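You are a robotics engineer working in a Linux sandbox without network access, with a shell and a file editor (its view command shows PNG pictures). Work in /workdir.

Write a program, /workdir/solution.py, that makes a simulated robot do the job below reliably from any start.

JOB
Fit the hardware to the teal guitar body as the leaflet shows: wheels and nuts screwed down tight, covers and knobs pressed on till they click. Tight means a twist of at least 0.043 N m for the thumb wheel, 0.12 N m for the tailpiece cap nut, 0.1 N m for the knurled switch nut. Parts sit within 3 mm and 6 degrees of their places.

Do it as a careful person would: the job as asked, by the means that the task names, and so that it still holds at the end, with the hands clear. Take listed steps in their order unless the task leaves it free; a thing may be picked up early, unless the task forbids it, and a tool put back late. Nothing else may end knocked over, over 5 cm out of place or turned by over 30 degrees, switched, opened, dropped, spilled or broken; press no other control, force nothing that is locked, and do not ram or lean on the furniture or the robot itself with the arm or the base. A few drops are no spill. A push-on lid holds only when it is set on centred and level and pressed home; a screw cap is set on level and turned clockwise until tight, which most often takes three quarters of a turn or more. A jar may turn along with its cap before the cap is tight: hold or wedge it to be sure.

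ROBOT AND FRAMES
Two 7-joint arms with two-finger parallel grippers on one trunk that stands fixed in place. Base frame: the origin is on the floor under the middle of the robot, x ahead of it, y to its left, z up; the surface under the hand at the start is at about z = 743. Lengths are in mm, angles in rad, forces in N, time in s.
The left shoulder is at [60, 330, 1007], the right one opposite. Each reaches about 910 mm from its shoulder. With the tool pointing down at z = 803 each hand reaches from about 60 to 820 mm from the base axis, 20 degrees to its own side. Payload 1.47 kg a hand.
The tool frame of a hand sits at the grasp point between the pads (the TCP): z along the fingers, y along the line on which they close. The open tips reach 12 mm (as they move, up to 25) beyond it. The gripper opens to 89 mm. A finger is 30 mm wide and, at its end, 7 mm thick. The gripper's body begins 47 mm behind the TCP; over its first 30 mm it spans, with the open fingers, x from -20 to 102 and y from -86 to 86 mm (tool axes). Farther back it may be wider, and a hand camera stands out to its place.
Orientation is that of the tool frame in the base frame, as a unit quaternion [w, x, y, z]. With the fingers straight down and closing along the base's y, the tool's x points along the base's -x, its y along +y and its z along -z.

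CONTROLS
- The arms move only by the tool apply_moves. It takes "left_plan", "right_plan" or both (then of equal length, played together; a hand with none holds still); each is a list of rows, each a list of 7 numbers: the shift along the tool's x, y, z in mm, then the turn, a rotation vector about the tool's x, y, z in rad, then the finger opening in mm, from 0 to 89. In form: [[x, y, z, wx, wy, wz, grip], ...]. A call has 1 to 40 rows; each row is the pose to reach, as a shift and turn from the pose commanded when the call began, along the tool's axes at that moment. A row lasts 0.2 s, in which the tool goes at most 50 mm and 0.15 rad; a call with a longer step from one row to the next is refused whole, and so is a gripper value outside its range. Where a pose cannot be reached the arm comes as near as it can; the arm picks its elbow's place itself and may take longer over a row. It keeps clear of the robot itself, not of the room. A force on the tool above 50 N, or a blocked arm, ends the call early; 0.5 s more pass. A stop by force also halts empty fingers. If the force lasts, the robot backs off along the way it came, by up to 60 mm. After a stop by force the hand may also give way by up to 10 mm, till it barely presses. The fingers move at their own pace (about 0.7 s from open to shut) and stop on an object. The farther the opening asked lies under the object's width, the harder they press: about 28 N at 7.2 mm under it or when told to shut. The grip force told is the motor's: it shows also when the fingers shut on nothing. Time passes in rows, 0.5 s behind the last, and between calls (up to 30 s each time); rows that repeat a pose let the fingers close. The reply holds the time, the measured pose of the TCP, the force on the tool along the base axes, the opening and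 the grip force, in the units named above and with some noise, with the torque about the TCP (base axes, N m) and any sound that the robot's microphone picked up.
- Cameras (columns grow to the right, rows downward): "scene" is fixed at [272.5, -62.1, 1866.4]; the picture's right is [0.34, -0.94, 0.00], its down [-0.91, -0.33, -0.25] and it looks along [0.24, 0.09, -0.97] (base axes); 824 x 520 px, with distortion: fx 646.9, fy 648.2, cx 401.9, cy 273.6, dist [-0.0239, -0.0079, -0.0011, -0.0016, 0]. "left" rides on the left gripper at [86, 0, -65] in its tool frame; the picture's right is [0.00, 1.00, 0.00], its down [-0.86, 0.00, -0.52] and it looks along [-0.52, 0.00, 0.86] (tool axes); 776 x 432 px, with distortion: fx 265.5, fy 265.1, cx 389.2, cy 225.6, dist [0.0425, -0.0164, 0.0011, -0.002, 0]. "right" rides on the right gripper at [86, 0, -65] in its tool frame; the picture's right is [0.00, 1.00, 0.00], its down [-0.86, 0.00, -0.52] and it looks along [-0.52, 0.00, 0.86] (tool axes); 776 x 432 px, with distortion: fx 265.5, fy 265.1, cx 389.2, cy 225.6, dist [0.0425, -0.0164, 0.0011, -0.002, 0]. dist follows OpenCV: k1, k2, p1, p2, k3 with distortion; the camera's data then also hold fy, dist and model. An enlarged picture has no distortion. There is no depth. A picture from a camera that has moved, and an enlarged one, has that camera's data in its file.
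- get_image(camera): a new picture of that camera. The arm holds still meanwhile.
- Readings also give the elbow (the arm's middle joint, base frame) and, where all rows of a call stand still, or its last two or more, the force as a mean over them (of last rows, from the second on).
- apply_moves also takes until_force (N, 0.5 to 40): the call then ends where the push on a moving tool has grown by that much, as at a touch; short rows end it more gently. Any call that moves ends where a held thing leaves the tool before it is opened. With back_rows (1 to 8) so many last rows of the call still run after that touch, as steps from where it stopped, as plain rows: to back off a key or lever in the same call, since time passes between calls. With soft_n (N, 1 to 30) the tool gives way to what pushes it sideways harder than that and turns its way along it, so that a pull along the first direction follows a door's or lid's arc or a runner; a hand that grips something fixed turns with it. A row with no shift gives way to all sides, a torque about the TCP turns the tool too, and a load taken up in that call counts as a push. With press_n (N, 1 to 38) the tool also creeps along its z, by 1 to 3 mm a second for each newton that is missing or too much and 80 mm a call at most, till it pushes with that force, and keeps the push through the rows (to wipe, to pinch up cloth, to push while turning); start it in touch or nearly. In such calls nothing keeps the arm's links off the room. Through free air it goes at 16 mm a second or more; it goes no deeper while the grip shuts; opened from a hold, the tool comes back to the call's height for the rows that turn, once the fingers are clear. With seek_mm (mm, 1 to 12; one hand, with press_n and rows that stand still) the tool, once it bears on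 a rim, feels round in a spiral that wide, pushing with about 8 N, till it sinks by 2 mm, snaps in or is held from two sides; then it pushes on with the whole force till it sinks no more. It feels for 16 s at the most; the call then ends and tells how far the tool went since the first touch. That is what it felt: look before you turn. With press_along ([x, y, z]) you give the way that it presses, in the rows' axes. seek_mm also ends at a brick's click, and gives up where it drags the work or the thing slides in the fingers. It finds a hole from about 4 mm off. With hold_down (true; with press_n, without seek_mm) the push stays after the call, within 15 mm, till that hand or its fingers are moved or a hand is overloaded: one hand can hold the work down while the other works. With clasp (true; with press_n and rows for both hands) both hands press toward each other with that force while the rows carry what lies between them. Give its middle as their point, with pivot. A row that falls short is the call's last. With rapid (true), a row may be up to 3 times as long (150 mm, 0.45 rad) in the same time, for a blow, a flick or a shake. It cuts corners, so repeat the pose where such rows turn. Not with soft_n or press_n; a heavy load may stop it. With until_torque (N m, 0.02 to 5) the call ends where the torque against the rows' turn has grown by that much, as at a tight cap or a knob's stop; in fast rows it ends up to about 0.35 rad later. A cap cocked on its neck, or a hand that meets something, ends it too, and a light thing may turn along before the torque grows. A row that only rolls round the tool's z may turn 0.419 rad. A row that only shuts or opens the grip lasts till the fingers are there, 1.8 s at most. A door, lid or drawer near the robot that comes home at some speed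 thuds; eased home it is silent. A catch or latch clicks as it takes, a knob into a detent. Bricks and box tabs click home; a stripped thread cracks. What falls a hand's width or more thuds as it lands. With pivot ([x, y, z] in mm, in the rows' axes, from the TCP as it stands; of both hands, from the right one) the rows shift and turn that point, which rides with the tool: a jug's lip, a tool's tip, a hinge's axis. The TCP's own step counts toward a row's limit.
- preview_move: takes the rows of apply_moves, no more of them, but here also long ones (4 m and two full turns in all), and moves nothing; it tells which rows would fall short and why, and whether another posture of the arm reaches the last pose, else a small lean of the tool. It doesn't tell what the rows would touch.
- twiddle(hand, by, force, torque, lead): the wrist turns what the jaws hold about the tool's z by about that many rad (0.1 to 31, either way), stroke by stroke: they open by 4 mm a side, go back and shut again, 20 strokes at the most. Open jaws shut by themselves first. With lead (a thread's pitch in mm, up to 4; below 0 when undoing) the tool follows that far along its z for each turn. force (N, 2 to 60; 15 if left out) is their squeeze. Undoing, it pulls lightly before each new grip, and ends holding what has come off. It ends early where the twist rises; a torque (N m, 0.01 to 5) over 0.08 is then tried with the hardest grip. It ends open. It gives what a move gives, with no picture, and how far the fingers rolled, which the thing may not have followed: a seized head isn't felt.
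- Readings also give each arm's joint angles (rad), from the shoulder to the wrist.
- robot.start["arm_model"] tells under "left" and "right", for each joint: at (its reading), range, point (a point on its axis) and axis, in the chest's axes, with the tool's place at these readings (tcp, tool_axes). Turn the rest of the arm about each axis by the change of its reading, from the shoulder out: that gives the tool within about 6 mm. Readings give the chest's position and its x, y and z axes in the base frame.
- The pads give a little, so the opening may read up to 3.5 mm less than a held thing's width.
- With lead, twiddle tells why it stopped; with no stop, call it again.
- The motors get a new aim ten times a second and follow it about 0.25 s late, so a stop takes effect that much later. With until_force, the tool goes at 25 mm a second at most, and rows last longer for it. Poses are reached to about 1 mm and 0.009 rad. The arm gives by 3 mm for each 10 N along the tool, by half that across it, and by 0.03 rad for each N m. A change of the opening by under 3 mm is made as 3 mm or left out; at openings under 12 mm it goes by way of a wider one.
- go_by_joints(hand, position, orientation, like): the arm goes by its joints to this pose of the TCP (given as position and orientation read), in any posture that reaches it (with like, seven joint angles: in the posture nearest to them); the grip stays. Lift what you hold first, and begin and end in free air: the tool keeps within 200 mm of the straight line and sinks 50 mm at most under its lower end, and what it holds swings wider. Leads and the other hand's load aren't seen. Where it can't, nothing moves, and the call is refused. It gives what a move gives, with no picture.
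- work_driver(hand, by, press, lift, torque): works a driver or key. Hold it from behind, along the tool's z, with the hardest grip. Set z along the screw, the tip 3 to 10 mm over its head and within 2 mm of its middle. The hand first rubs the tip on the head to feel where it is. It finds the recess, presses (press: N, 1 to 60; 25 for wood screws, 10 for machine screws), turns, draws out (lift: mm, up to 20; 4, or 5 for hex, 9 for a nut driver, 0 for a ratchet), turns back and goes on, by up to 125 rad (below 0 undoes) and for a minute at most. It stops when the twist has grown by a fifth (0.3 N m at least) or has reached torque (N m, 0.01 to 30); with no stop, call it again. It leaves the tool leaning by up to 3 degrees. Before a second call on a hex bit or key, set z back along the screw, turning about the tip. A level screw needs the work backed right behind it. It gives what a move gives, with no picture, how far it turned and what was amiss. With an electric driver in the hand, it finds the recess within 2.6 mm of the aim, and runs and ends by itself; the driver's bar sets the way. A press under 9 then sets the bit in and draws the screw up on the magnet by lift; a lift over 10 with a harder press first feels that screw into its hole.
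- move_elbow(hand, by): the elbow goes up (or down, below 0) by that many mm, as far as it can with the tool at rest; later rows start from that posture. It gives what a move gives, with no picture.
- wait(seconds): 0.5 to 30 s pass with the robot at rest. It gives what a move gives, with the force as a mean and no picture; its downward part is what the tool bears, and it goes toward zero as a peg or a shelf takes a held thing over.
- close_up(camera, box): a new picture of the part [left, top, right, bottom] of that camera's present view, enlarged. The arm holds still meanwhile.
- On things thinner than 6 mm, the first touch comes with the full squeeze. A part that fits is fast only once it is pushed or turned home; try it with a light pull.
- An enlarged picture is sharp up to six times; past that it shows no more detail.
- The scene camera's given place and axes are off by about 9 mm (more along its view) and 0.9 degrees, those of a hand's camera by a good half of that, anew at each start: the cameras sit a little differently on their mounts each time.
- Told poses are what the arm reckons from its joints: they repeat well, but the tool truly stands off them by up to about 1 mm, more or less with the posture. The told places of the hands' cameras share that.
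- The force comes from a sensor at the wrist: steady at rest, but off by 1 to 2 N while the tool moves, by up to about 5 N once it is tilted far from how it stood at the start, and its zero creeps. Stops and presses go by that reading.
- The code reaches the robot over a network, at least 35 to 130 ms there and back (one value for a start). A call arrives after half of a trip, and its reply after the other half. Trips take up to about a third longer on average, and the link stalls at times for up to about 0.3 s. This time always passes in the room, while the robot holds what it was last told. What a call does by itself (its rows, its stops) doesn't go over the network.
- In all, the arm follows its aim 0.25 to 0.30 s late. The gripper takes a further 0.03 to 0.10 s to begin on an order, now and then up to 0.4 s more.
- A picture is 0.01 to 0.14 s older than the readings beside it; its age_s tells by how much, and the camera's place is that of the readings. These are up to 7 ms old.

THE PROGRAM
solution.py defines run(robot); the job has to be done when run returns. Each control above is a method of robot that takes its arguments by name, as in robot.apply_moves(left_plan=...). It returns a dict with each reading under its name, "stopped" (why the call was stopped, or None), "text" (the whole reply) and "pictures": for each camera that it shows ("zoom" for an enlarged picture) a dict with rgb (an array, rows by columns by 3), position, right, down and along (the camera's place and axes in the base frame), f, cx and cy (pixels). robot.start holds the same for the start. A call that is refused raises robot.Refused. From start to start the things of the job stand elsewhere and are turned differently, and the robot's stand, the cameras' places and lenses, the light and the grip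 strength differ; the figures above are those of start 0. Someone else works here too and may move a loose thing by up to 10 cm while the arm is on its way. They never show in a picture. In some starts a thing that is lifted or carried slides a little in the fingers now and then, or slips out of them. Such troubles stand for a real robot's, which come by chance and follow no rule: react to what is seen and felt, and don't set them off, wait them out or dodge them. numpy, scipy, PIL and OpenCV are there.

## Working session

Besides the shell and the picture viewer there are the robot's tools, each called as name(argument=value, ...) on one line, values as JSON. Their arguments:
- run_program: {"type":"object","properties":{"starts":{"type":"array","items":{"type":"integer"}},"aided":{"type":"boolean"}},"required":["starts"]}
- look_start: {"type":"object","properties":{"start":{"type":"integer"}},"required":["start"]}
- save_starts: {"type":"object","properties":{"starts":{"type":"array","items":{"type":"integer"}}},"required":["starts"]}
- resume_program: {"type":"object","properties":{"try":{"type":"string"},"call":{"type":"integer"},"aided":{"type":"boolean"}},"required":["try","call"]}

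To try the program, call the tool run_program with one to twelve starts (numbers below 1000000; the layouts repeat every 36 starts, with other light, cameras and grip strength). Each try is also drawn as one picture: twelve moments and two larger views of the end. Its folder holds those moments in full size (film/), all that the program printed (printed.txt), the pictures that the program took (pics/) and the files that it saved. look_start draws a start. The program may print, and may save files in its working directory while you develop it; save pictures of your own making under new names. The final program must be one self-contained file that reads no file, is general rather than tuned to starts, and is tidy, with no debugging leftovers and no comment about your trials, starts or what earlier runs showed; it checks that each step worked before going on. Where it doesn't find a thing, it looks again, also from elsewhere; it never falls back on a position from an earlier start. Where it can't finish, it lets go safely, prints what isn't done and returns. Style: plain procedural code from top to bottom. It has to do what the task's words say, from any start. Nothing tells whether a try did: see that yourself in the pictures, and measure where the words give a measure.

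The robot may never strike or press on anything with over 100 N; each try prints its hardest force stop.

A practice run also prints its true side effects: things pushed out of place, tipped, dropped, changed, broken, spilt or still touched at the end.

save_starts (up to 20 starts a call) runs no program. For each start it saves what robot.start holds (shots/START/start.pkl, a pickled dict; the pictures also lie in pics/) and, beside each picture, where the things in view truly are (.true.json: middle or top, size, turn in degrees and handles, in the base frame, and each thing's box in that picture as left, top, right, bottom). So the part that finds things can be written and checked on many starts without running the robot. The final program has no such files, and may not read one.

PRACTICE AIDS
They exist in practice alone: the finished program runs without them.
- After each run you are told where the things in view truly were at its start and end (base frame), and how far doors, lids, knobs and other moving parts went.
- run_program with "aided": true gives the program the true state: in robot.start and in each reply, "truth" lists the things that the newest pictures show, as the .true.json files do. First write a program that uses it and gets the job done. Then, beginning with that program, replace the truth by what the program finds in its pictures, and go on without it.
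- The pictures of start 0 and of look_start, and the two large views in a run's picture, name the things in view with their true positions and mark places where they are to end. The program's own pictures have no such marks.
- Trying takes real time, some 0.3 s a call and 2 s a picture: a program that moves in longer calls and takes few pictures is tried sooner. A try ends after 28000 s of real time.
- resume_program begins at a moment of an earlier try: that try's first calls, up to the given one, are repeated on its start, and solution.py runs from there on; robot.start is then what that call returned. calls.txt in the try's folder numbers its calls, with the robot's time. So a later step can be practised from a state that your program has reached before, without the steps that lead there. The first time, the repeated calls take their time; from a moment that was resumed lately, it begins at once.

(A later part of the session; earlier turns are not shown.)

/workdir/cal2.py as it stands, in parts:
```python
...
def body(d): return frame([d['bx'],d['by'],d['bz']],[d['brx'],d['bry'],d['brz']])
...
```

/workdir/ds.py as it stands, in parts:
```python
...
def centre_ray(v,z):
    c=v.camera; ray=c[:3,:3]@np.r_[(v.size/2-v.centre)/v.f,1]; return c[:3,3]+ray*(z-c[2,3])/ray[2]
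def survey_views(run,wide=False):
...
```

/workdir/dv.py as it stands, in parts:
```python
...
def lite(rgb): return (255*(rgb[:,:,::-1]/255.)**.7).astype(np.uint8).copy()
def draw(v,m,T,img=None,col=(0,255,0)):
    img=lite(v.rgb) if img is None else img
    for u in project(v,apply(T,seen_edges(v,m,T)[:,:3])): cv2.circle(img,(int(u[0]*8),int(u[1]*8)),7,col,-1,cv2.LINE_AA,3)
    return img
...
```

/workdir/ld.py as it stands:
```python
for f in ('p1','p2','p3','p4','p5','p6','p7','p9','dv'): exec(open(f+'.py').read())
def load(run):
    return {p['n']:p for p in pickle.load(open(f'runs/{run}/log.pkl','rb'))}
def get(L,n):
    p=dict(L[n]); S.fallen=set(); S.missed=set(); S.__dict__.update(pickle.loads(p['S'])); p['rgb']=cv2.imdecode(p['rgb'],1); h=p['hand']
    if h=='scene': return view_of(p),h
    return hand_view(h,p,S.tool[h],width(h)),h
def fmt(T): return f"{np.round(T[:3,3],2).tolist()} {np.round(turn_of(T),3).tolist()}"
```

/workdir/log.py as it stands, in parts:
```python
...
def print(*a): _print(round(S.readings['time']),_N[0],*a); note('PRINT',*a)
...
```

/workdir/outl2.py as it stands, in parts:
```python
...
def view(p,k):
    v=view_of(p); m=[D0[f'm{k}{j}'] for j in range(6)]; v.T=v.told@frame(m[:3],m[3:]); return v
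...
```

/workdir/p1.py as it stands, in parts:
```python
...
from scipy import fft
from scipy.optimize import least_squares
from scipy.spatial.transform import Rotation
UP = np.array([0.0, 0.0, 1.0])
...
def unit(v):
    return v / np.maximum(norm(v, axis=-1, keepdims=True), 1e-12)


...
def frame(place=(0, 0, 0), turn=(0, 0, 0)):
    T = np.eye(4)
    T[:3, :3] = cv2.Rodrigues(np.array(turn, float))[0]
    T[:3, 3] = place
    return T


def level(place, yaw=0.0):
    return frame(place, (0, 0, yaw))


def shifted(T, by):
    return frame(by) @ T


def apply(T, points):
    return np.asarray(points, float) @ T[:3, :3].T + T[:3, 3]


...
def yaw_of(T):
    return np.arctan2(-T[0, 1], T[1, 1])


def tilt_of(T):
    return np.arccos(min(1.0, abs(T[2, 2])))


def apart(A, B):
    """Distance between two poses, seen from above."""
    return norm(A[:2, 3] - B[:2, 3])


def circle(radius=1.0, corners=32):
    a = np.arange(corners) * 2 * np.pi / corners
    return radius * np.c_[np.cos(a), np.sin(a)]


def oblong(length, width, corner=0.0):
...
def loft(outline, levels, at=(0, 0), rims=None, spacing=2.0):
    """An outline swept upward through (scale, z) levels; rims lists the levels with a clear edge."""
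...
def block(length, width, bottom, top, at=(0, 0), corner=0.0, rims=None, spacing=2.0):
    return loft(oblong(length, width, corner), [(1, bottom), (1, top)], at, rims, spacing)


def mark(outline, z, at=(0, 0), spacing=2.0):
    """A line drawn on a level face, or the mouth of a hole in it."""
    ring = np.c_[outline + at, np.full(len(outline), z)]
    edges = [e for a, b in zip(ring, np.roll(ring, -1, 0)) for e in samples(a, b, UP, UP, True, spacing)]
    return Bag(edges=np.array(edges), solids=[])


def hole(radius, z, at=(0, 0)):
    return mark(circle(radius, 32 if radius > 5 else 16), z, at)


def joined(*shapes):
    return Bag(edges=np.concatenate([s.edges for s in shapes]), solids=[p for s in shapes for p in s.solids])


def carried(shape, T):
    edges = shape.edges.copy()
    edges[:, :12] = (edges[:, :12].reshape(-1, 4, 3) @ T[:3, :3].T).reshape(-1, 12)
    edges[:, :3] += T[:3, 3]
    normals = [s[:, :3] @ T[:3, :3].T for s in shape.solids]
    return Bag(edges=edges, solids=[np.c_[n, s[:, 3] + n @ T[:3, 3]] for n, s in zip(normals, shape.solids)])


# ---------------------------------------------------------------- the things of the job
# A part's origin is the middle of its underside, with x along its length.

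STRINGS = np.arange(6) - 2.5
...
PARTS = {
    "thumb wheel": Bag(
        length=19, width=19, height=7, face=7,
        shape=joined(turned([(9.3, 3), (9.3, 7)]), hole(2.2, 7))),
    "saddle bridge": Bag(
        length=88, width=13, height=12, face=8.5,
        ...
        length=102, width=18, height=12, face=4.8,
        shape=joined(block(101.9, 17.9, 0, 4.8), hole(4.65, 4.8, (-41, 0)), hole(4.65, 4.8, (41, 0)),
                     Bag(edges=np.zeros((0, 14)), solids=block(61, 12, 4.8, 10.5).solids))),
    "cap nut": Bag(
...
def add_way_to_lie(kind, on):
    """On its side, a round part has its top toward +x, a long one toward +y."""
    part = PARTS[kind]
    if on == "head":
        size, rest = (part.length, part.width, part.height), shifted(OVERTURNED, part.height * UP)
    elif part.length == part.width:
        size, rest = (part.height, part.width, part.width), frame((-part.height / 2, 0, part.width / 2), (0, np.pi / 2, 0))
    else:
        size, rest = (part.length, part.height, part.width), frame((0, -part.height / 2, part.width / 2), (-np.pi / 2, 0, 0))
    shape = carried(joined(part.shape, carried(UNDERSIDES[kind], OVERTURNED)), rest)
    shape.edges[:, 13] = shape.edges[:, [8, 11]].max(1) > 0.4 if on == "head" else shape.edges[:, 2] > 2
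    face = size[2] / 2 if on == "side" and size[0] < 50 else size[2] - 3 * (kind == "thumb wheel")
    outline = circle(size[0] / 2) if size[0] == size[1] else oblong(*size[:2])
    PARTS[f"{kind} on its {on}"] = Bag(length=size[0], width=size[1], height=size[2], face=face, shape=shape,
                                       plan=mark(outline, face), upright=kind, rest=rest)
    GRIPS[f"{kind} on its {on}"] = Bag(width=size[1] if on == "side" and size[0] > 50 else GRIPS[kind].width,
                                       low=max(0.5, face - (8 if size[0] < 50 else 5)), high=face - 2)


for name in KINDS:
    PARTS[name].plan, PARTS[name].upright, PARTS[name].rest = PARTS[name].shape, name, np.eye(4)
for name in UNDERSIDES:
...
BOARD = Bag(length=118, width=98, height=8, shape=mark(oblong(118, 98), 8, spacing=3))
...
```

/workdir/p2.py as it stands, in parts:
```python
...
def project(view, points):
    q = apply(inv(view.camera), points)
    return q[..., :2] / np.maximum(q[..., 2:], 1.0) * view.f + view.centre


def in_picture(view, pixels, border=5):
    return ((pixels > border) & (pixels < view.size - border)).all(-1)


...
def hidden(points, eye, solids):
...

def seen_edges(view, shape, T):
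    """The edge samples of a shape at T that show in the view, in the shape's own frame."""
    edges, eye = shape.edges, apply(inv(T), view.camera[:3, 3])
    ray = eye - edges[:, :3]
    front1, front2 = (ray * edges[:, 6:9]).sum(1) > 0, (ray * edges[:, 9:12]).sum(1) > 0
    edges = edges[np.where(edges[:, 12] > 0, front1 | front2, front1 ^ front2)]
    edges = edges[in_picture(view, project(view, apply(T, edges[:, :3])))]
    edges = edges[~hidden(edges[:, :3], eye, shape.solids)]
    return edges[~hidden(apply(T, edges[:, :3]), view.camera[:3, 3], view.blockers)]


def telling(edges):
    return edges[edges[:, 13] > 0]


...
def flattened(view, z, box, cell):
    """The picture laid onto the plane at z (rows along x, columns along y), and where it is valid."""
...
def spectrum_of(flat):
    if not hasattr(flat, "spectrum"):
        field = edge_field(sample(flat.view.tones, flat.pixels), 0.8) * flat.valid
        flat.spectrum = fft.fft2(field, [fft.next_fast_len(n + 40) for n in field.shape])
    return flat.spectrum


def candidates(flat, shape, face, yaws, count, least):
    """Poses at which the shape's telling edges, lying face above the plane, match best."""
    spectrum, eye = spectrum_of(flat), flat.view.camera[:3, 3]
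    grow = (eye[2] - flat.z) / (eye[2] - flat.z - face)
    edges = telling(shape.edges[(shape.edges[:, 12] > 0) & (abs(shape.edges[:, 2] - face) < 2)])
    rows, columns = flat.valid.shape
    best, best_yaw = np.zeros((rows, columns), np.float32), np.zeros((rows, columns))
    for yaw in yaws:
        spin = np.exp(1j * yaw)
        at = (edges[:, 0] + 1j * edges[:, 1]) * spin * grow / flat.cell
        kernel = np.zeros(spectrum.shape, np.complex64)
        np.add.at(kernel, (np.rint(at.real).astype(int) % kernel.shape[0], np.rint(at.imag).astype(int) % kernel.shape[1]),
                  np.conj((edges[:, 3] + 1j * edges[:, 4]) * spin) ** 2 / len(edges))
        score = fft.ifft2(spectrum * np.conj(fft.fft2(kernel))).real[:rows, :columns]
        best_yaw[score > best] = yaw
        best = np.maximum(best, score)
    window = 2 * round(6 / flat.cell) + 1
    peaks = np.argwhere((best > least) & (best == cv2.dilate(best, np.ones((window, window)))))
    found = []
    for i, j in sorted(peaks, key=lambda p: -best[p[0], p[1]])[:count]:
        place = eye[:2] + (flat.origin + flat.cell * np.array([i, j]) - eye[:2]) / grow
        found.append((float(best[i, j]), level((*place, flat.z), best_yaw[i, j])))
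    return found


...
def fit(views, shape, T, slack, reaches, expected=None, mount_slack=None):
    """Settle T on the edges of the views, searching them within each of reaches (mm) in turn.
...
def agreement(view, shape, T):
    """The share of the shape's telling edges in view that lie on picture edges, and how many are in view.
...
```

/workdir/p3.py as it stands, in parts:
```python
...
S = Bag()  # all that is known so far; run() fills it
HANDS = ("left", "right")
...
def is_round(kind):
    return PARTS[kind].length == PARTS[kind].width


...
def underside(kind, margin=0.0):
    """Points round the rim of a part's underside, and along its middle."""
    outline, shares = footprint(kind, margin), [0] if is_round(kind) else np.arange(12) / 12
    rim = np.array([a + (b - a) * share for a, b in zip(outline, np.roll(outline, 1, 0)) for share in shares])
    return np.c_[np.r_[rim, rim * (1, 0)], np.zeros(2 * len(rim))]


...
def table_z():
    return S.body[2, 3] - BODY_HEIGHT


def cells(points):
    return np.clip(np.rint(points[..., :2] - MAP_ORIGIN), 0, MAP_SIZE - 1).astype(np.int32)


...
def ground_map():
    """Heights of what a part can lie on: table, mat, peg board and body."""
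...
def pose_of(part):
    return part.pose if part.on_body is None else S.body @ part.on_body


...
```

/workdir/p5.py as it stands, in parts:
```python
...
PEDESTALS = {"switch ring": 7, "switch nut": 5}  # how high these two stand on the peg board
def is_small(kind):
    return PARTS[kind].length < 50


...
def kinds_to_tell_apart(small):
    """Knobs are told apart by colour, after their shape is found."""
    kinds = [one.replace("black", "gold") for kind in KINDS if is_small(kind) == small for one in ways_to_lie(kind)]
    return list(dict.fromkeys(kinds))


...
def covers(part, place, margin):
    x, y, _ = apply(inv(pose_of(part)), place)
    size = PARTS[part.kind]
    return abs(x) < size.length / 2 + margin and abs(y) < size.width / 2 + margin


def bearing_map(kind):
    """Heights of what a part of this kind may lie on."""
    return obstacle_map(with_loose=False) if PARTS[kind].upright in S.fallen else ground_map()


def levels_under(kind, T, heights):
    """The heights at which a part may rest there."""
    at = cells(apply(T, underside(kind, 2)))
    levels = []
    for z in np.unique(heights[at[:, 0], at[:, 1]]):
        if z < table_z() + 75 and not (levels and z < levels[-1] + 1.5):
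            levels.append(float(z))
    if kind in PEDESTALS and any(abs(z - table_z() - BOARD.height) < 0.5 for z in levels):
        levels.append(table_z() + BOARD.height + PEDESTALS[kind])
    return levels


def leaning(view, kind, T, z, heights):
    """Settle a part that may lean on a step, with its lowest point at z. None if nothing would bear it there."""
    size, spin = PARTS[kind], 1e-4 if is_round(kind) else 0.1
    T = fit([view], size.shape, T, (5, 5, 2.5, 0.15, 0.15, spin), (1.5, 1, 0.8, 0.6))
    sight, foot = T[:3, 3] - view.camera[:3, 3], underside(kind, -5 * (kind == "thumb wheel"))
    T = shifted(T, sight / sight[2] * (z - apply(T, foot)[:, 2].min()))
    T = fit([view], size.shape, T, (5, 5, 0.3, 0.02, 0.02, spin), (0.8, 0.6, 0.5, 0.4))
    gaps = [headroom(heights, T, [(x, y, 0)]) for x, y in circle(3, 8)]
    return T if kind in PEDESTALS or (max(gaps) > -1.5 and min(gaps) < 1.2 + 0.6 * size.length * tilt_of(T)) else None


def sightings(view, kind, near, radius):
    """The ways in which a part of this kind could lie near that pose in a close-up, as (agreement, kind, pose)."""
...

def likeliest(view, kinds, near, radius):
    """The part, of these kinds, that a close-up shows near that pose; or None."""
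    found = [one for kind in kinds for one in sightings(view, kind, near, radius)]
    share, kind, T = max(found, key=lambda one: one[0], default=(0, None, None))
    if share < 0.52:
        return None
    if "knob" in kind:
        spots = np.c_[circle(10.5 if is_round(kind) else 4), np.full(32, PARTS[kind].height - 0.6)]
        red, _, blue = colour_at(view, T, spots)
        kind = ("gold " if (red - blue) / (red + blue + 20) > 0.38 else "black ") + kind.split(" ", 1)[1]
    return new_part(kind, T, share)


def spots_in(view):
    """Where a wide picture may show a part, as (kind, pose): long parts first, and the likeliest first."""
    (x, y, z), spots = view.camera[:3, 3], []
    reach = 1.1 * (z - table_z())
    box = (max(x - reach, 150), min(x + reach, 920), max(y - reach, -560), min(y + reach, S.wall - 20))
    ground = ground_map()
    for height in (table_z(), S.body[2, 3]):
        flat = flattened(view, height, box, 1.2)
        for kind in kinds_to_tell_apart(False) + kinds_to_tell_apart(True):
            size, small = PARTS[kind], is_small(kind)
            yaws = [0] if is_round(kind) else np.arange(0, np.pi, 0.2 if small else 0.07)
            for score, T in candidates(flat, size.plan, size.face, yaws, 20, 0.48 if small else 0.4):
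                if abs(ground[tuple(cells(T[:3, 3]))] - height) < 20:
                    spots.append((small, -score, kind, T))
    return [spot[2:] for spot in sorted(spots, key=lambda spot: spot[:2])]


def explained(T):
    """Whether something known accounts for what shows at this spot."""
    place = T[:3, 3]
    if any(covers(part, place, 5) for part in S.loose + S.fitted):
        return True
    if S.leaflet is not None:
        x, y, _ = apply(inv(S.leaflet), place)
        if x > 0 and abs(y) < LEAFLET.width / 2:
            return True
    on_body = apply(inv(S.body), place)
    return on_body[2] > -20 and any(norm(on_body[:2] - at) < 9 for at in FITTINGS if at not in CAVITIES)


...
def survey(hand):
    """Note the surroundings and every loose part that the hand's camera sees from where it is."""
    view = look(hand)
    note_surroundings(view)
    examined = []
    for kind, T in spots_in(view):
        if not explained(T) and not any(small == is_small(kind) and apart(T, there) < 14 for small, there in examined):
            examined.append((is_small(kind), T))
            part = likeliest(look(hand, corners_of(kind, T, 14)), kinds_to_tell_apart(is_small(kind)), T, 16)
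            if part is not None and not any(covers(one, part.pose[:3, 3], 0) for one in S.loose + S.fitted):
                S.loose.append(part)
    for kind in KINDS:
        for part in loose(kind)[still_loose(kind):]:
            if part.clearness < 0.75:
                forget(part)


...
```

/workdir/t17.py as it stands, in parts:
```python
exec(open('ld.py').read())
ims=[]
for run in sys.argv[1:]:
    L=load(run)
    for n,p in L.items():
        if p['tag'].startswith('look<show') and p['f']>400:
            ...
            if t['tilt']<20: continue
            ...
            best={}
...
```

View /workdir/tmp/a.png

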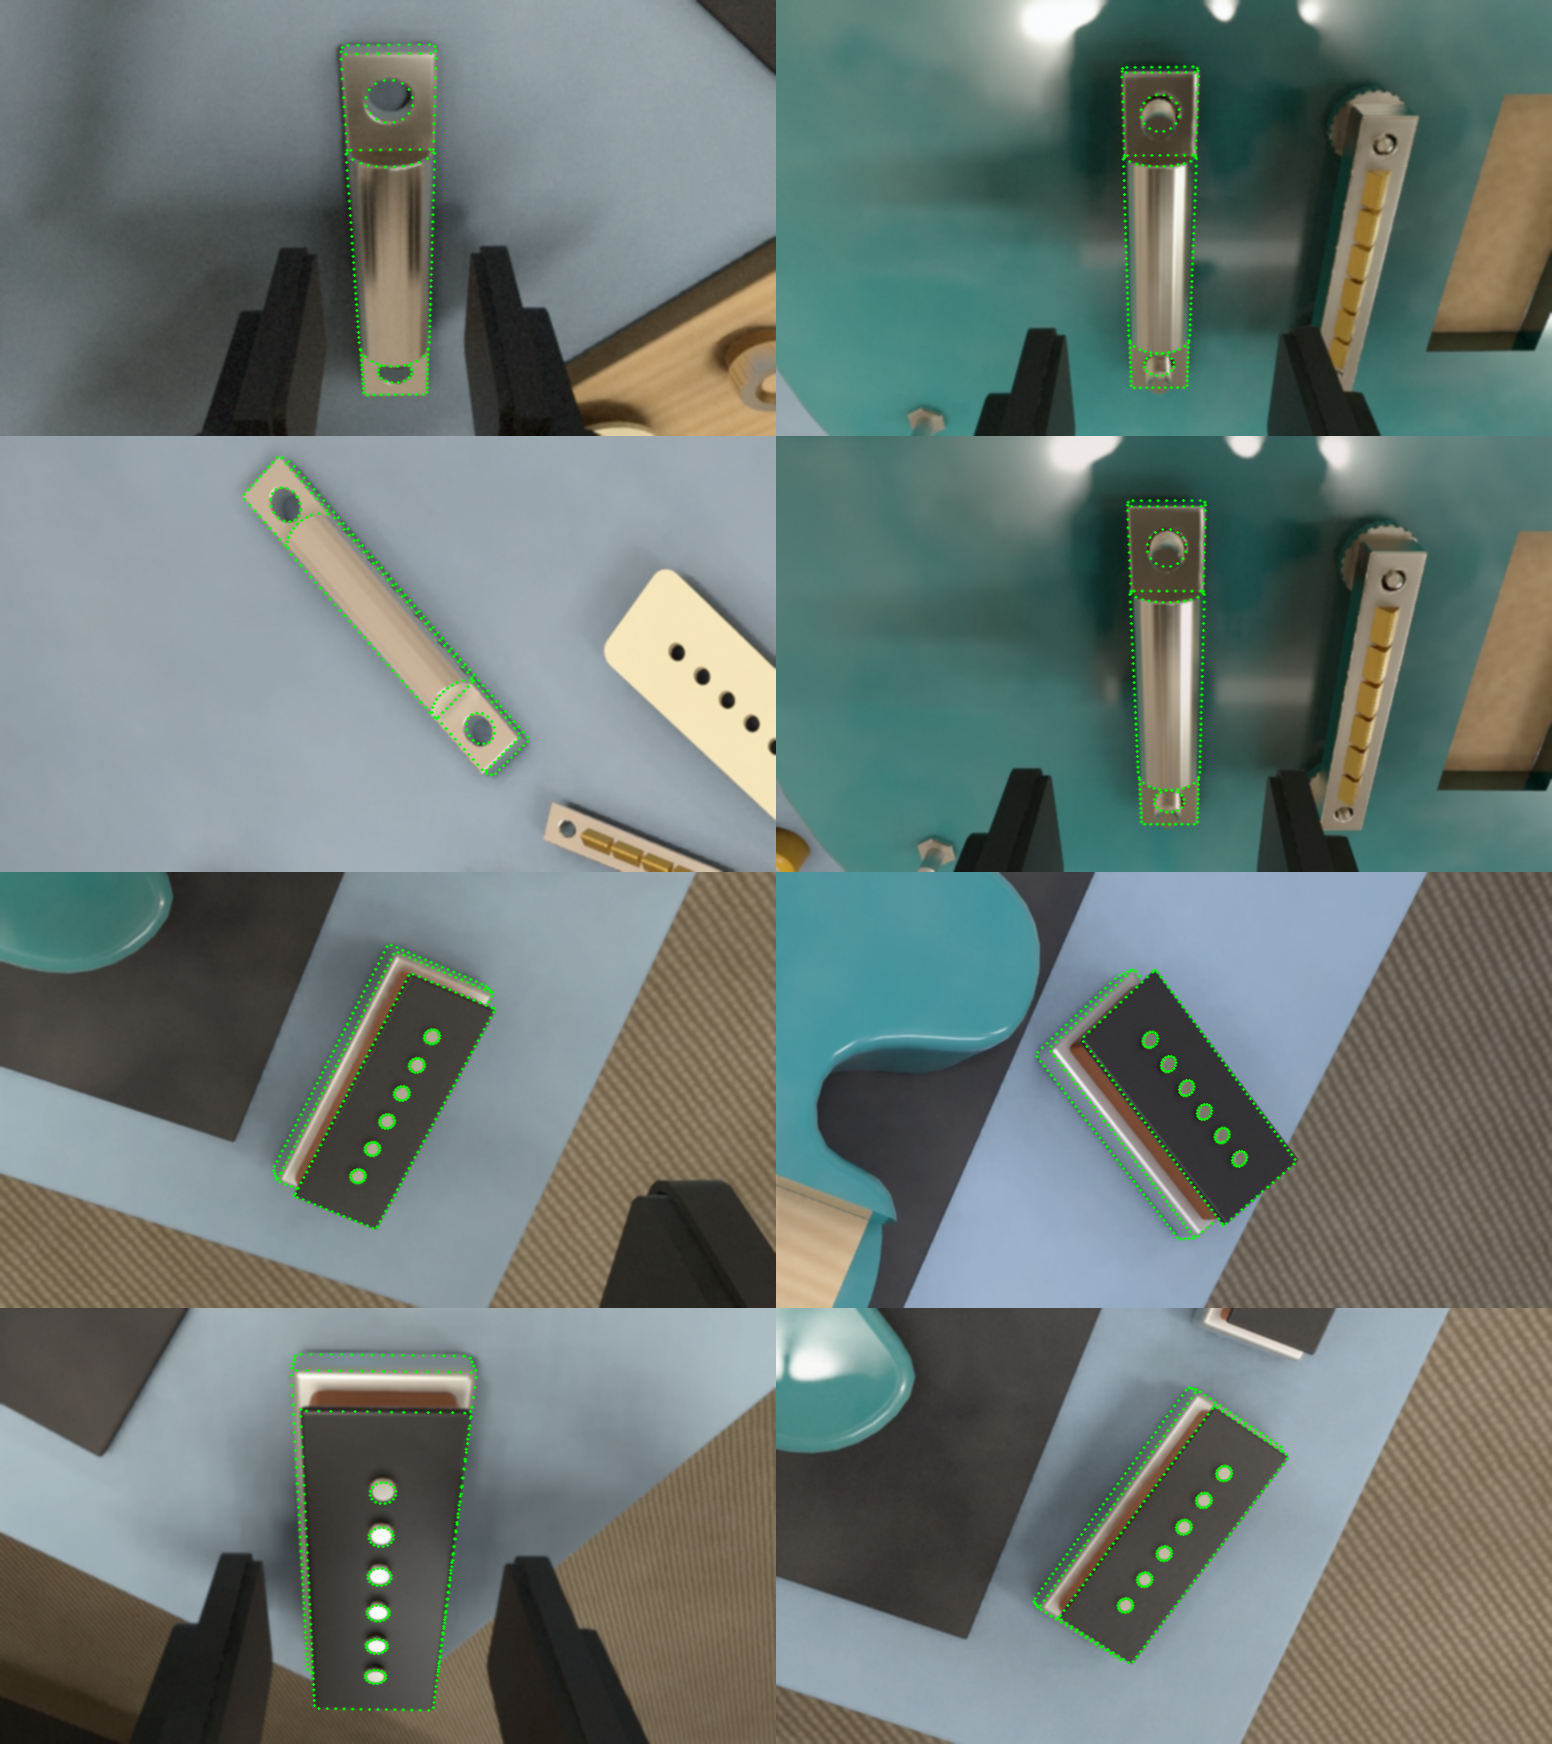

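```bash
cd /workdir && python3 - <<'EOF'
s=open('p1.py').read()
s=s.replace('''        shape=joined(block(101.9, 17.9, 0, 4.8), hole(4.65, 4.8, (-41, 0)), hole(4.65, 4.8, (41, 0)),
                     Bag(edges=np.zeros((0, 14)), solids=block(61, 12, 4.8, 10.5).solids))),''','''        shape=joined(block(101.9, 17.9, 0, 4.8), hole(4.75, 4.8, (-41, 0)), hole(4.75, 4.8, (41, 0)), hump(60, 18.4, 4.8, 11.6))),''')
s=s.replace('''

# ---------------------------------------------------------------- the things of the job''','''

def hump(length, width, bottom, top):
    """Half of an oval bar that lies along x."""
    a = np.linspace(0, np.pi, 9)
    section = np.c_[-bottom - (top - bottom) * np.sin(a), width / 2 * np.cos(a)]
    shape = carried(loft(section, [(1, -length / 2), (1, length / 2)]), frame(turn=(0, np.pi / 2, 0)))
    shape.edges[:, 13] = shape.edges[:, [8, 11]].max(1) > 0.4
    return shape


# ---------------------------------------------------------------- the things of the job''')
open('p1.py','w').write(s)
EOF
cat > t23.py <<'EOF'
exec(open('ld.py').read()); exec(open('ds.py').read())
ims=[]
for name,v,tr in survey_views('030_start14'):
    if norm(centre_ray(v,750)[:2]-(668,398))<40:
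        near=level((670,395,740),np.radians(-151+90))
        for k in('pickup','saddle bridge'):
            f=sightings(v,k,near,16)
            if f:
                o=max(f,key=lambda o:o[0]); print(name,k,o[0],fmt(o[2]),agreement(v,PARTS[k].shape,o[2]))
                if k=='pickup': ims.append(draw(v,PARTS[k].shape,o[2]))
L=load('030_start18')
ns=[n for n in L if L[n]['hand'] in HANDS and L[n]['tag'].startswith('call') and 'look' not in L[n]['tag']]
for n in ns:
    for t in L[n]['truth']:
        if 'wheel' in t['name'] and t['tilt']>170 and len(ims)<4:
            v,h=get(L,n); u=project(v,np.array(t['centre'])).astype(int); d=norm(v.camera[:3,3]-t['centre'])
            if d<230 and in_picture(v,u,30): print(n,d); ims.append(cv2.resize(lite(v.rgb)[u[1]-22:u[1]+22,u[0]-39:u[0]+39],ims[0].shape[1::-1],interpolation=cv2.INTER_CUBIC))
if len(ims)%2: ims.append(0*ims[0])
cv2.imwrite('tmp/a.png',np.vstack([np.hstack(ims[i:i+2]) for i in range(0,len(ims),2)]))
EOF
python3 t23.py
```

```text
201 194.27017606227355Traceback (most recent call last):
  File "/workdir/t23.py", line 17, in <module>
    if d<230 and in_picture(v,u,30): print(n,d); ims.append(cv2.resize(lite(v.rgb)[u[1]-22:u[1]+22,u[0]-39:u[0]+39],ims[0].shape[1::-1],interpolation=cv2.INTER_CUBIC))
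                                                                                                                    ~~~^^^
IndexError: list index out of range
```

View /workdir/tmp/a.png

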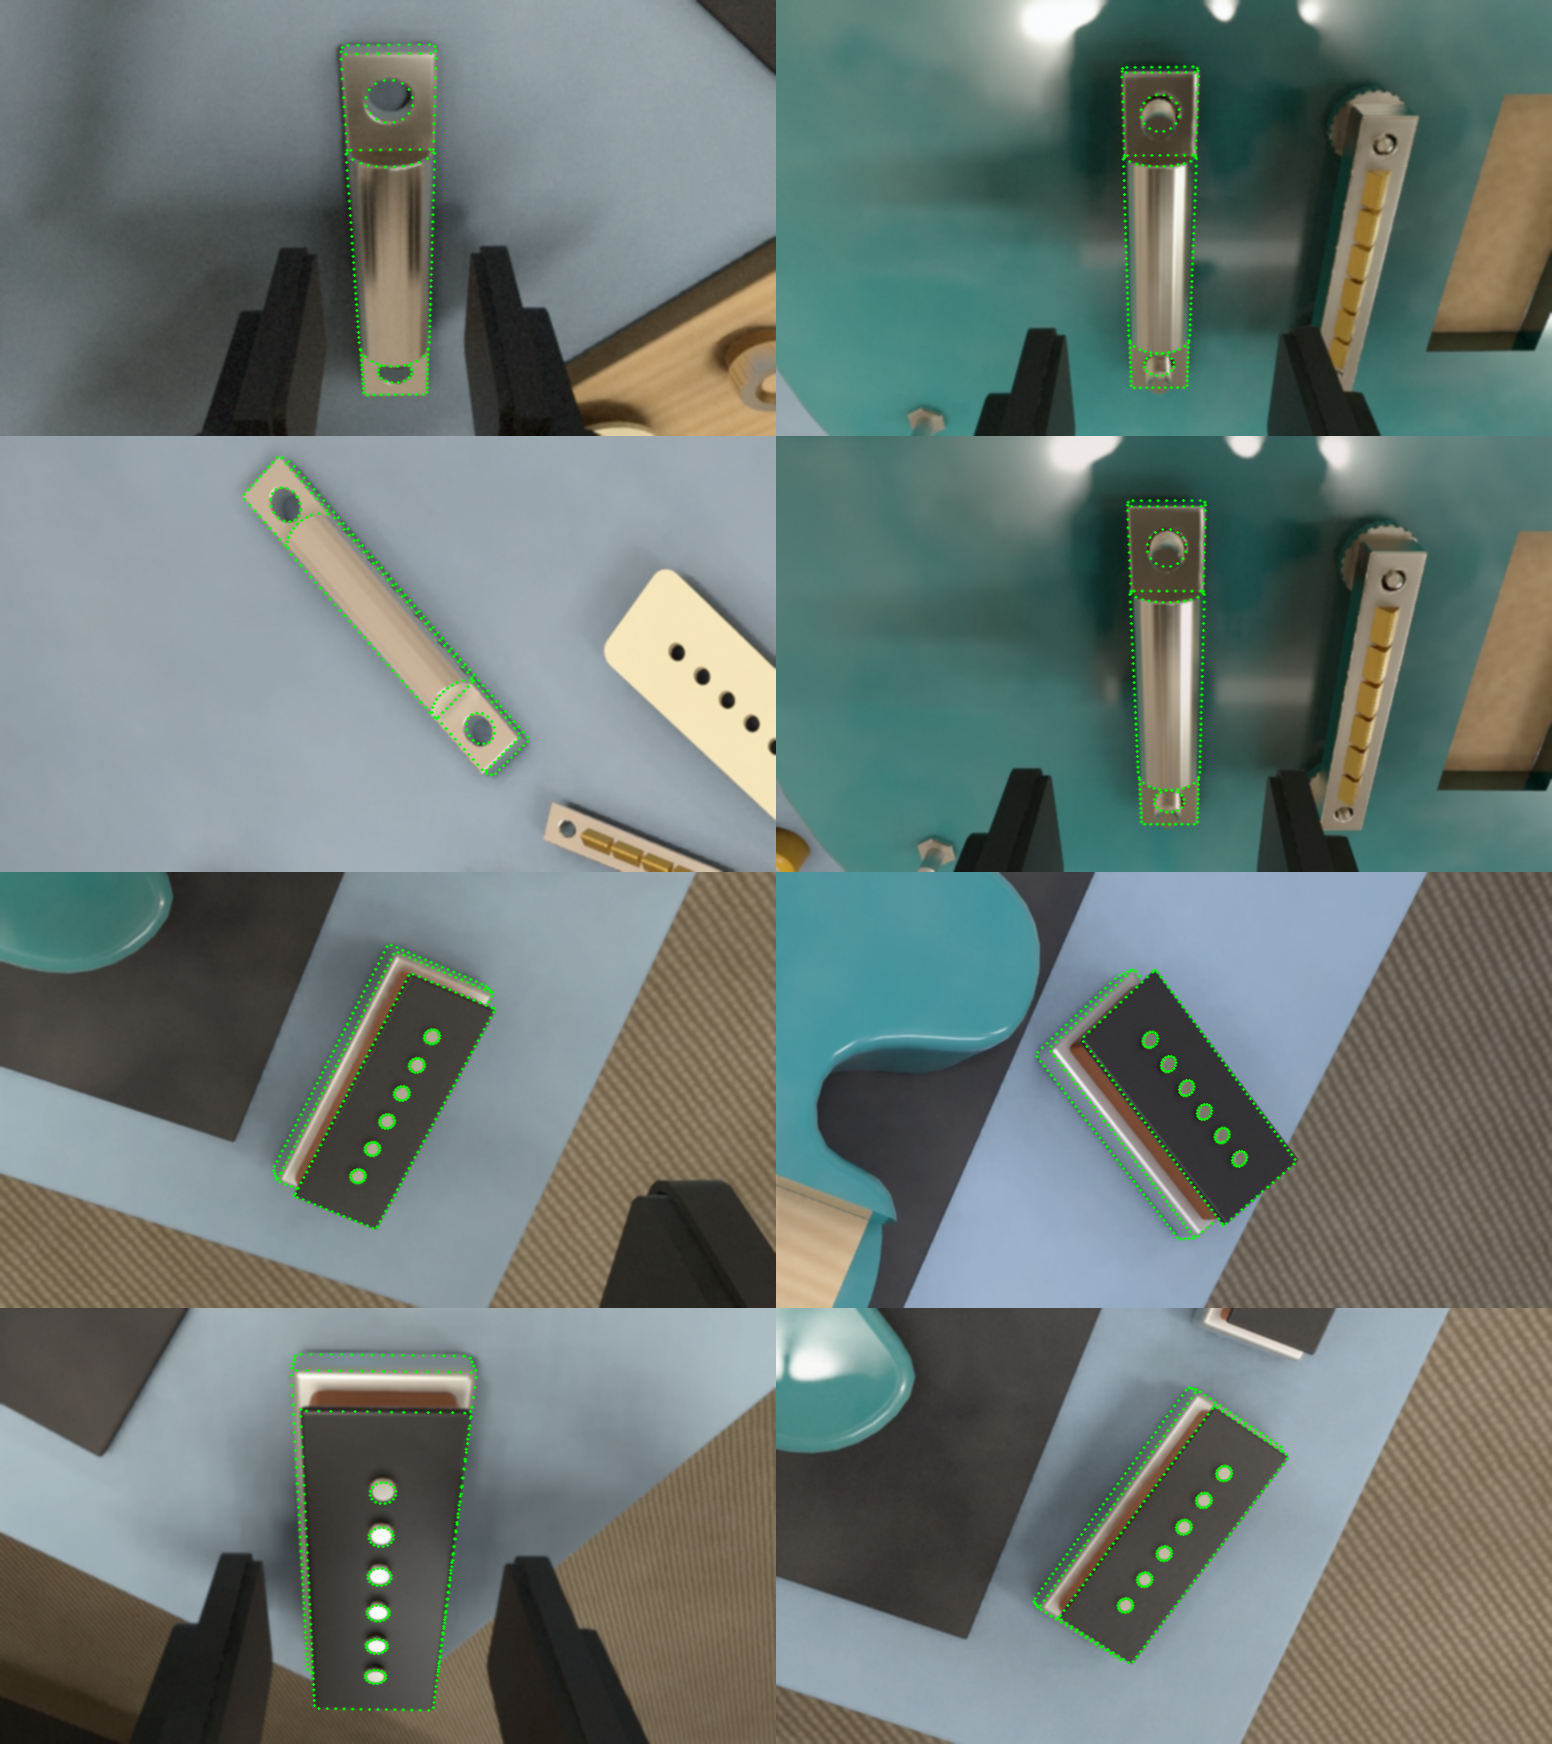

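```bash
cd /workdir && python3 - <<'EOF'
s=open('p2.py').read()
a=s.index('def seen_edges'); b=s.index('def telling')
s=s[:a]+'''def facing_edges(view, shape, T):
    """The edge samples of a shape at T that it turns to the camera, in the shape's own frame."""
    edges, eye = shape.edges, apply(inv(T), view.camera[:3, 3])
    ray = eye - edges[:, :3]
    front1, front2 = (ray * edges[:, 6:9]).sum(1) > 0, (ray * edges[:, 9:12]).sum(1) > 0
    edges = edges[np.where(edges[:, 12] > 0, front1 | front2, front1 ^ front2)]
    return edges[~hidden(edges[:, :3], eye, shape.solids)]


def seen_edges(view, shape, T):
    """Those of the facing edges that lie in the picture and behind nothing."""
    edges = facing_edges(view, shape, T)
    edges = edges[in_picture(view, project(view, apply(T, edges[:, :3])))]
    return edges[~hidden(apply(T, edges[:, :3]), view.camera[:3, 3], view.blockers)]


'''+s[b:]
a=s.index('def candidates'); b=s.index('        spin = np.exp')
s=s[:a]+'''def cast(view, shape, T, face):
    """The telling edges that a shape at T turns to the camera, cast from there onto the level of face."""
    edges, eye = telling(facing_edges(view, shape, T)), apply(inv(T), view.camera[:3, 3])
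    a, b = (eye + (p - eye) * (eye[2] - face) / (eye[2] - p[:, 2:]) for p in (edges[:, :3], edges[:, :3] + edges[:, 3:6]))
    return np.c_[a, unit(b - a)]


def candidates(flat, shape, face, yaws, count, least, around=None):
    """Poses at which the shape's telling edges, lying face above the plane, match best.

    A shape without a flat top is matched as it would look if it lay around that place.
    """
    spectrum, eye = spectrum_of(flat), flat.view.camera[:3, 3]
    grow = (eye[2] - flat.z) / (eye[2] - flat.z - face)
    edges = telling(shape.edges[(shape.edges[:, 12] > 0) & (abs(shape.edges[:, 2] - face) < 2)])
    rows, columns = flat.valid.shape
    best, best_yaw = np.zeros((rows, columns), np.float32), np.zeros((rows, columns))
    for yaw in yaws:
        if around is not None:
            edges = cast(flat.view, shape, level((*around, flat.z), yaw), face)
'''+s[b:]
open('p2.py','w').write(s)

s=open('p5.py').read()
a=s.index('def leaning'); b=s.index('def likeliest')
s=s[:a]+'''def resting(kind, place, yaw, heights):
    """The pose in which a part comes to rest at a place, leaning on whatever lies under it."""
    points = underside(kind, -0.5)
    at = cells(apply(level((*place, 0), yaw), points))
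    under = heights[at[:, 0], at[:, 1]] - points[:, 2]
    slope_x, slope_y, z = linprog(UP, -np.c_[points[:, :2], np.ones(len(points))], -under, bounds=(None, None)).x
    return level((*place, z), yaw) @ frame(turn=(np.arctan(slope_y), -np.arctan(slope_x), 0))


def ways_to_rest(view, kind, T, heights):
    """Poses in which a part may rest that looks as if it lay level at T, at or near a step in the ground."""
    face, eye, poses = PARTS[kind].face * UP, view.camera[:3, 3], []
    sight = apply(T, face) - eye
    for doubt in ((0, 0), *circle(2.5, 4)):
        rest = T
        for _ in range(2):
            rest = resting(kind, rest[:2, 3] + doubt, yaw_of(T), heights)
            top = apply(rest, face)
            rest = shifted(rest, eye + sight * (top[2] - eye[2]) / sight[2] - top)
        fits = tilt_of(rest) < 0.6 and abs(rest[2, 3] - T[2, 3]) < 3 + 0.3 * PARTS[kind].length
        if fits and not any(abs(one[2, 3] - rest[2, 3]) + 20 * norm(one[:3, 2] - rest[:3, 2]) < 1.2 for one in poses):
            poses.append(rest)
    return poses


def sightings(view, kind, near, radius):
    """The ways in which a part of this kind could lie near that pose in a close-up, as (agreement, kind, pose)."""
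    size, heights, found = PARTS[kind], bearing_map(kind), []
    around = near[:2, 3] if "side" in kind else None
    spread = np.arange(0, 2 * np.pi, 0.1) if is_small(kind) else np.arange(-0.3, 0.31, 0.03)
    yaws = [0] if is_round(kind) else yaw_of(near) + (spread if is_small(kind) or around is None else np.r_[spread, spread + np.pi])
    (x, y, _), half = near[:3, 3], radius + max(size.length, size.width) / 2 + size.height + 4
    for z in levels_under(kind, near, heights):
        flat = flattened(view, z, (x - half, x + half, y - half, y + half), 0.5 if is_small(kind) else 0.7)
        poses = [T for _, T in candidates(flat, size.shape, size.face, yaws, 2, 0.15, around) if apart(T, near) < radius]
        for T in poses + [T @ level((0, 0, 0), np.pi) for T in poses if around is not None]:
            level_there = levels_under(kind, T, heights) == [z] or on_pedestal(kind, z)
            tilt = 0.1 if around is not None else 0.004 if level_there else 0.04
            for T in [T] if level_there else ways_to_rest(view, kind, T, heights):
                slack = (5, 5, 0.6, tilt, tilt, 1e-4 if is_round(kind) else 0.1)
                T = fit([view], size.shape, T, slack, (2, 1.5, 1, 0.8, 0.6, 0.5, 0.4))
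                share, count = agreement(view, size.shape, T)
                found.append((share * min(1, count / 0.6 / len(telling(facing_edges(view, size.shape, T)))), kind, T))
    return found


'''+s[b:]
s=s.replace('''def levels_under''','''def on_pedestal(kind, z):
    return kind in PEDESTALS and abs(z - table_z() - BOARD.height - PEDESTALS[kind]) < 0.5


def levels_under''')
a=s.index('def spots_in'); b=s.index('def explained')
s=s[:a]+'''def matches_in(flat, kind):
    """Where a flattened wide picture looks like a part of this kind, as (score, pose)."""
    size, small = PARTS[kind], is_small(kind)
    yaws = [0] if is_round(kind) else np.arange(0, np.pi, 0.2 if small else 0.07)
    if "side" not in kind:
        return candidates(flat, size.shape, size.face, yaws, 20, 0.48 if small else 0.4)
    found, half, step = [], 60 + size.length / 2, round(80 / flat.cell)
    for i, j in np.argwhere(cv2.dilate(flat.valid.astype(np.uint8), np.ones((step, step)))[::step, ::step]):
        x, y = flat.origin + flat.cell * step * np.array([i, j])
        tile = flattened(flat.view, flat.z, (x - half, x + half, y - half, y + half), flat.cell)
        found += [(score, T) for score, T in candidates(tile, size.shape, size.face, yaws, 3, 0.4, (x, y))
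                  if abs(T[:2, 3] - (x, y)).max() < 45]
    return found


def spots_in(view):
    """Where a wide picture may show a part, as (kind, pose): the table first, there long parts first, the likeliest first."""
    (x, y, z), spots = view.camera[:3, 3], []
    reach = 1.1 * (z - table_z())
    box = (max(x - reach, 150), min(x + reach, 920), max(y - reach, -560), min(y + reach, S.wall - 20))
    ground = ground_map()
    for height in (table_z(), S.body[2, 3]):
        flat = flattened(view, height, box, 1.2)
        for kind in kinds_to_tell_apart(False) + kinds_to_tell_apart(True):
            spots += [(height, is_small(kind), -score, kind, T) for score, T in matches_in(flat, kind)
                      if abs(ground[tuple(cells(T[:3, 3]))] - height) < 20]
    return [spot[3:] for spot in sorted(spots, key=lambda spot: spot[:3])]


'''+s[b:]
s=s.replace('''def explained(T):
    """Whether something known accounts for what shows at this spot."""
    place = T[:3, 3]
    if any(covers(part, place, 5) for part in S.loose + S.fitted):
        return True
''','''def explained(view, kind, T):
    """Whether something known accounts for what the view shows at this spot."""
    place, eye = apply(T, PARTS[kind].face * UP), view.camera[:3, 3]
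    for part in S.loose + S.fitted:
        top = pose_of(part)[2, 3] + PARTS[part.kind].face
        if covers(part, eye + (place - eye) * (top - eye[2]) / (place[2] - eye[2]), 5):
            return True
''')
s=s.replace("if not explained(T) and not any(","if not explained(view, kind, T) and not any(")
open('p5.py','w').write(s)

s=open('p1.py').read()
s=s.replace("from scipy.optimize import least_squares","from scipy.optimize import least_squares, linprog")
s=s.replace('''    outline = circle(size[0] / 2) if size[0] == size[1] else oblong(*size[:2])
''','')
s=s.replace('''face=face, shape=shape,
                                       plan=mark(outline, face), upright=kind, rest=rest)''','''face=face, shape=shape,
                                       upright=kind, rest=rest)''')
s=s.replace("PARTS[name].plan, PARTS[name].upright, PARTS[name].rest = PARTS[name].shape, name, np.eye(4)","PARTS[name].upright, PARTS[name].rest = name, np.eye(4)")
open('p1.py','w').write(s)

s=open('p3.py').read()
s=s.replace('''    return np.c_[np.r_[rim, rim * (1, 0)], np.zeros(2 * len(rim))]''','''    if kind == "thumb wheel":
        return np.r_[np.c_[rim, np.full(len(rim), 3)], np.c_[rim / 2, np.zeros(len(rim))]]
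    return np.c_[np.r_[rim, rim * (1, 0)], np.zeros(2 * len(rim))]''')
s=s.replace('''    """Points round the rim of a part's underside, and along its middle."""''','''    """Points round the rim of a part's underside, and along its middle or round its hub."""''')
open('p3.py','w').write(s)
EOF
python3 t17.py 029_start2 029_start3 029_start4 029_start5
```

```text
029_start2 181 tailpiece cap nut [536.0, -79.0, 793.0] 88 119.0 [('cap nut on its side', 0.95), ('cap nut', 0.72), ('cap nut on its head', 0.58), ('thumb wheel', 0.57)] [535.89, -77.72, 784.77] [0.01, -0.036, 0.512]
029_start2 196 tailpiece cap nut [538.0, -79.0, 792.0] 180 143.0 [('cap nut on its head', 0.92), ('cap nut', 0.72), ('cap nut on its side', 0.52), ('thumb wheel on its head', 0.5)] [537.28, -78.15, 784.8] [0.0, 0.0, 0.0]
029_start2 213 gold knob [440.0, 50.0, 797.0] 85 137.0 [('gold knob on its side', 0.96), ('cap nut on its side', 0.39), ('cap nut', 0.36), ('switch nut on its side', 0.32)] [439.71, 51.23, 784.7] [0.058, -0.075, 1.048]
029_start2 230 gold knob [486.0, 54.0, 792.0] 180 -138.0 [('gold knob on its head', 1.0), ('cap nut on its side', 0.32), ('gold knob on its side', 0.23), ('gold knob', 0.23)] [485.83, 53.93, 785.19] [-0.001, 0.0, -0.0]
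029_start3 190 tailpiece cap nut [634.0, -80.0, 793.0] 90 1.0 [('cap nut on its side', 0.85), ('thumb wheel on its side', 0.53), ('switch nut', 0.5), ('thumb wheel on its head', 0.49)] [633.31, -79.99, 785.96] [0.043, -0.047, 1.566]
029_start3 207 black knob [645.0, -4.0, 797.0] 85 -137.0 [('gold knob on its side', 0.72), ('switch nut on its side', 0.69), ('cap nut on its side', 0.54), ('cap nut', 0.36)] [645.32, -5.22, 785.82] [-0.03, -0.091, -1.055]
029_start3 222 black knob [641.0, -6.0, 792.0] 180 142.0 [('gold knob on its head', 1.0), ('cap nut on its side', 0.33), ('gold knob on its side', 0.32), ('switch nut on its side', 0.23)] [640.79, -6.88, 786.07] [-0.001, 0.001, -0.0]
029_start4 192 knurled switch nut [545.0, 52.0, 794.0] 90 -122.0 [('switch nut on its side', 0.89), ('cap nut on its side', 0.47), ('switch nut', 0.36), ('gold knob on its head', 0.29)] [543.1, 53.48, 785.66] [0.027, 0.124, -0.607]
029_start4 209 gold knob [632.0, -80.0, 797.0] 85 178.0 [('gold knob on its side', 0.89), ('switch nut on its side', 0.44), ('thumb wheel on its side', 0.29), ('cap nut', 0.25)] [632.89, -78.99, 785.83] [0.071, -0.071, 1.572]
029_start5 205 black knob [542.0, 98.0, 797.0] 90 -90.0 [('gold knob on its side', 0.96), ('cap nut on its side', 0.42), ('cap nut', 0.39), ('thumb wheel', 0.32)] [541.97, 98.2, 785.36] [0.002, -0.004, 0.005]
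```

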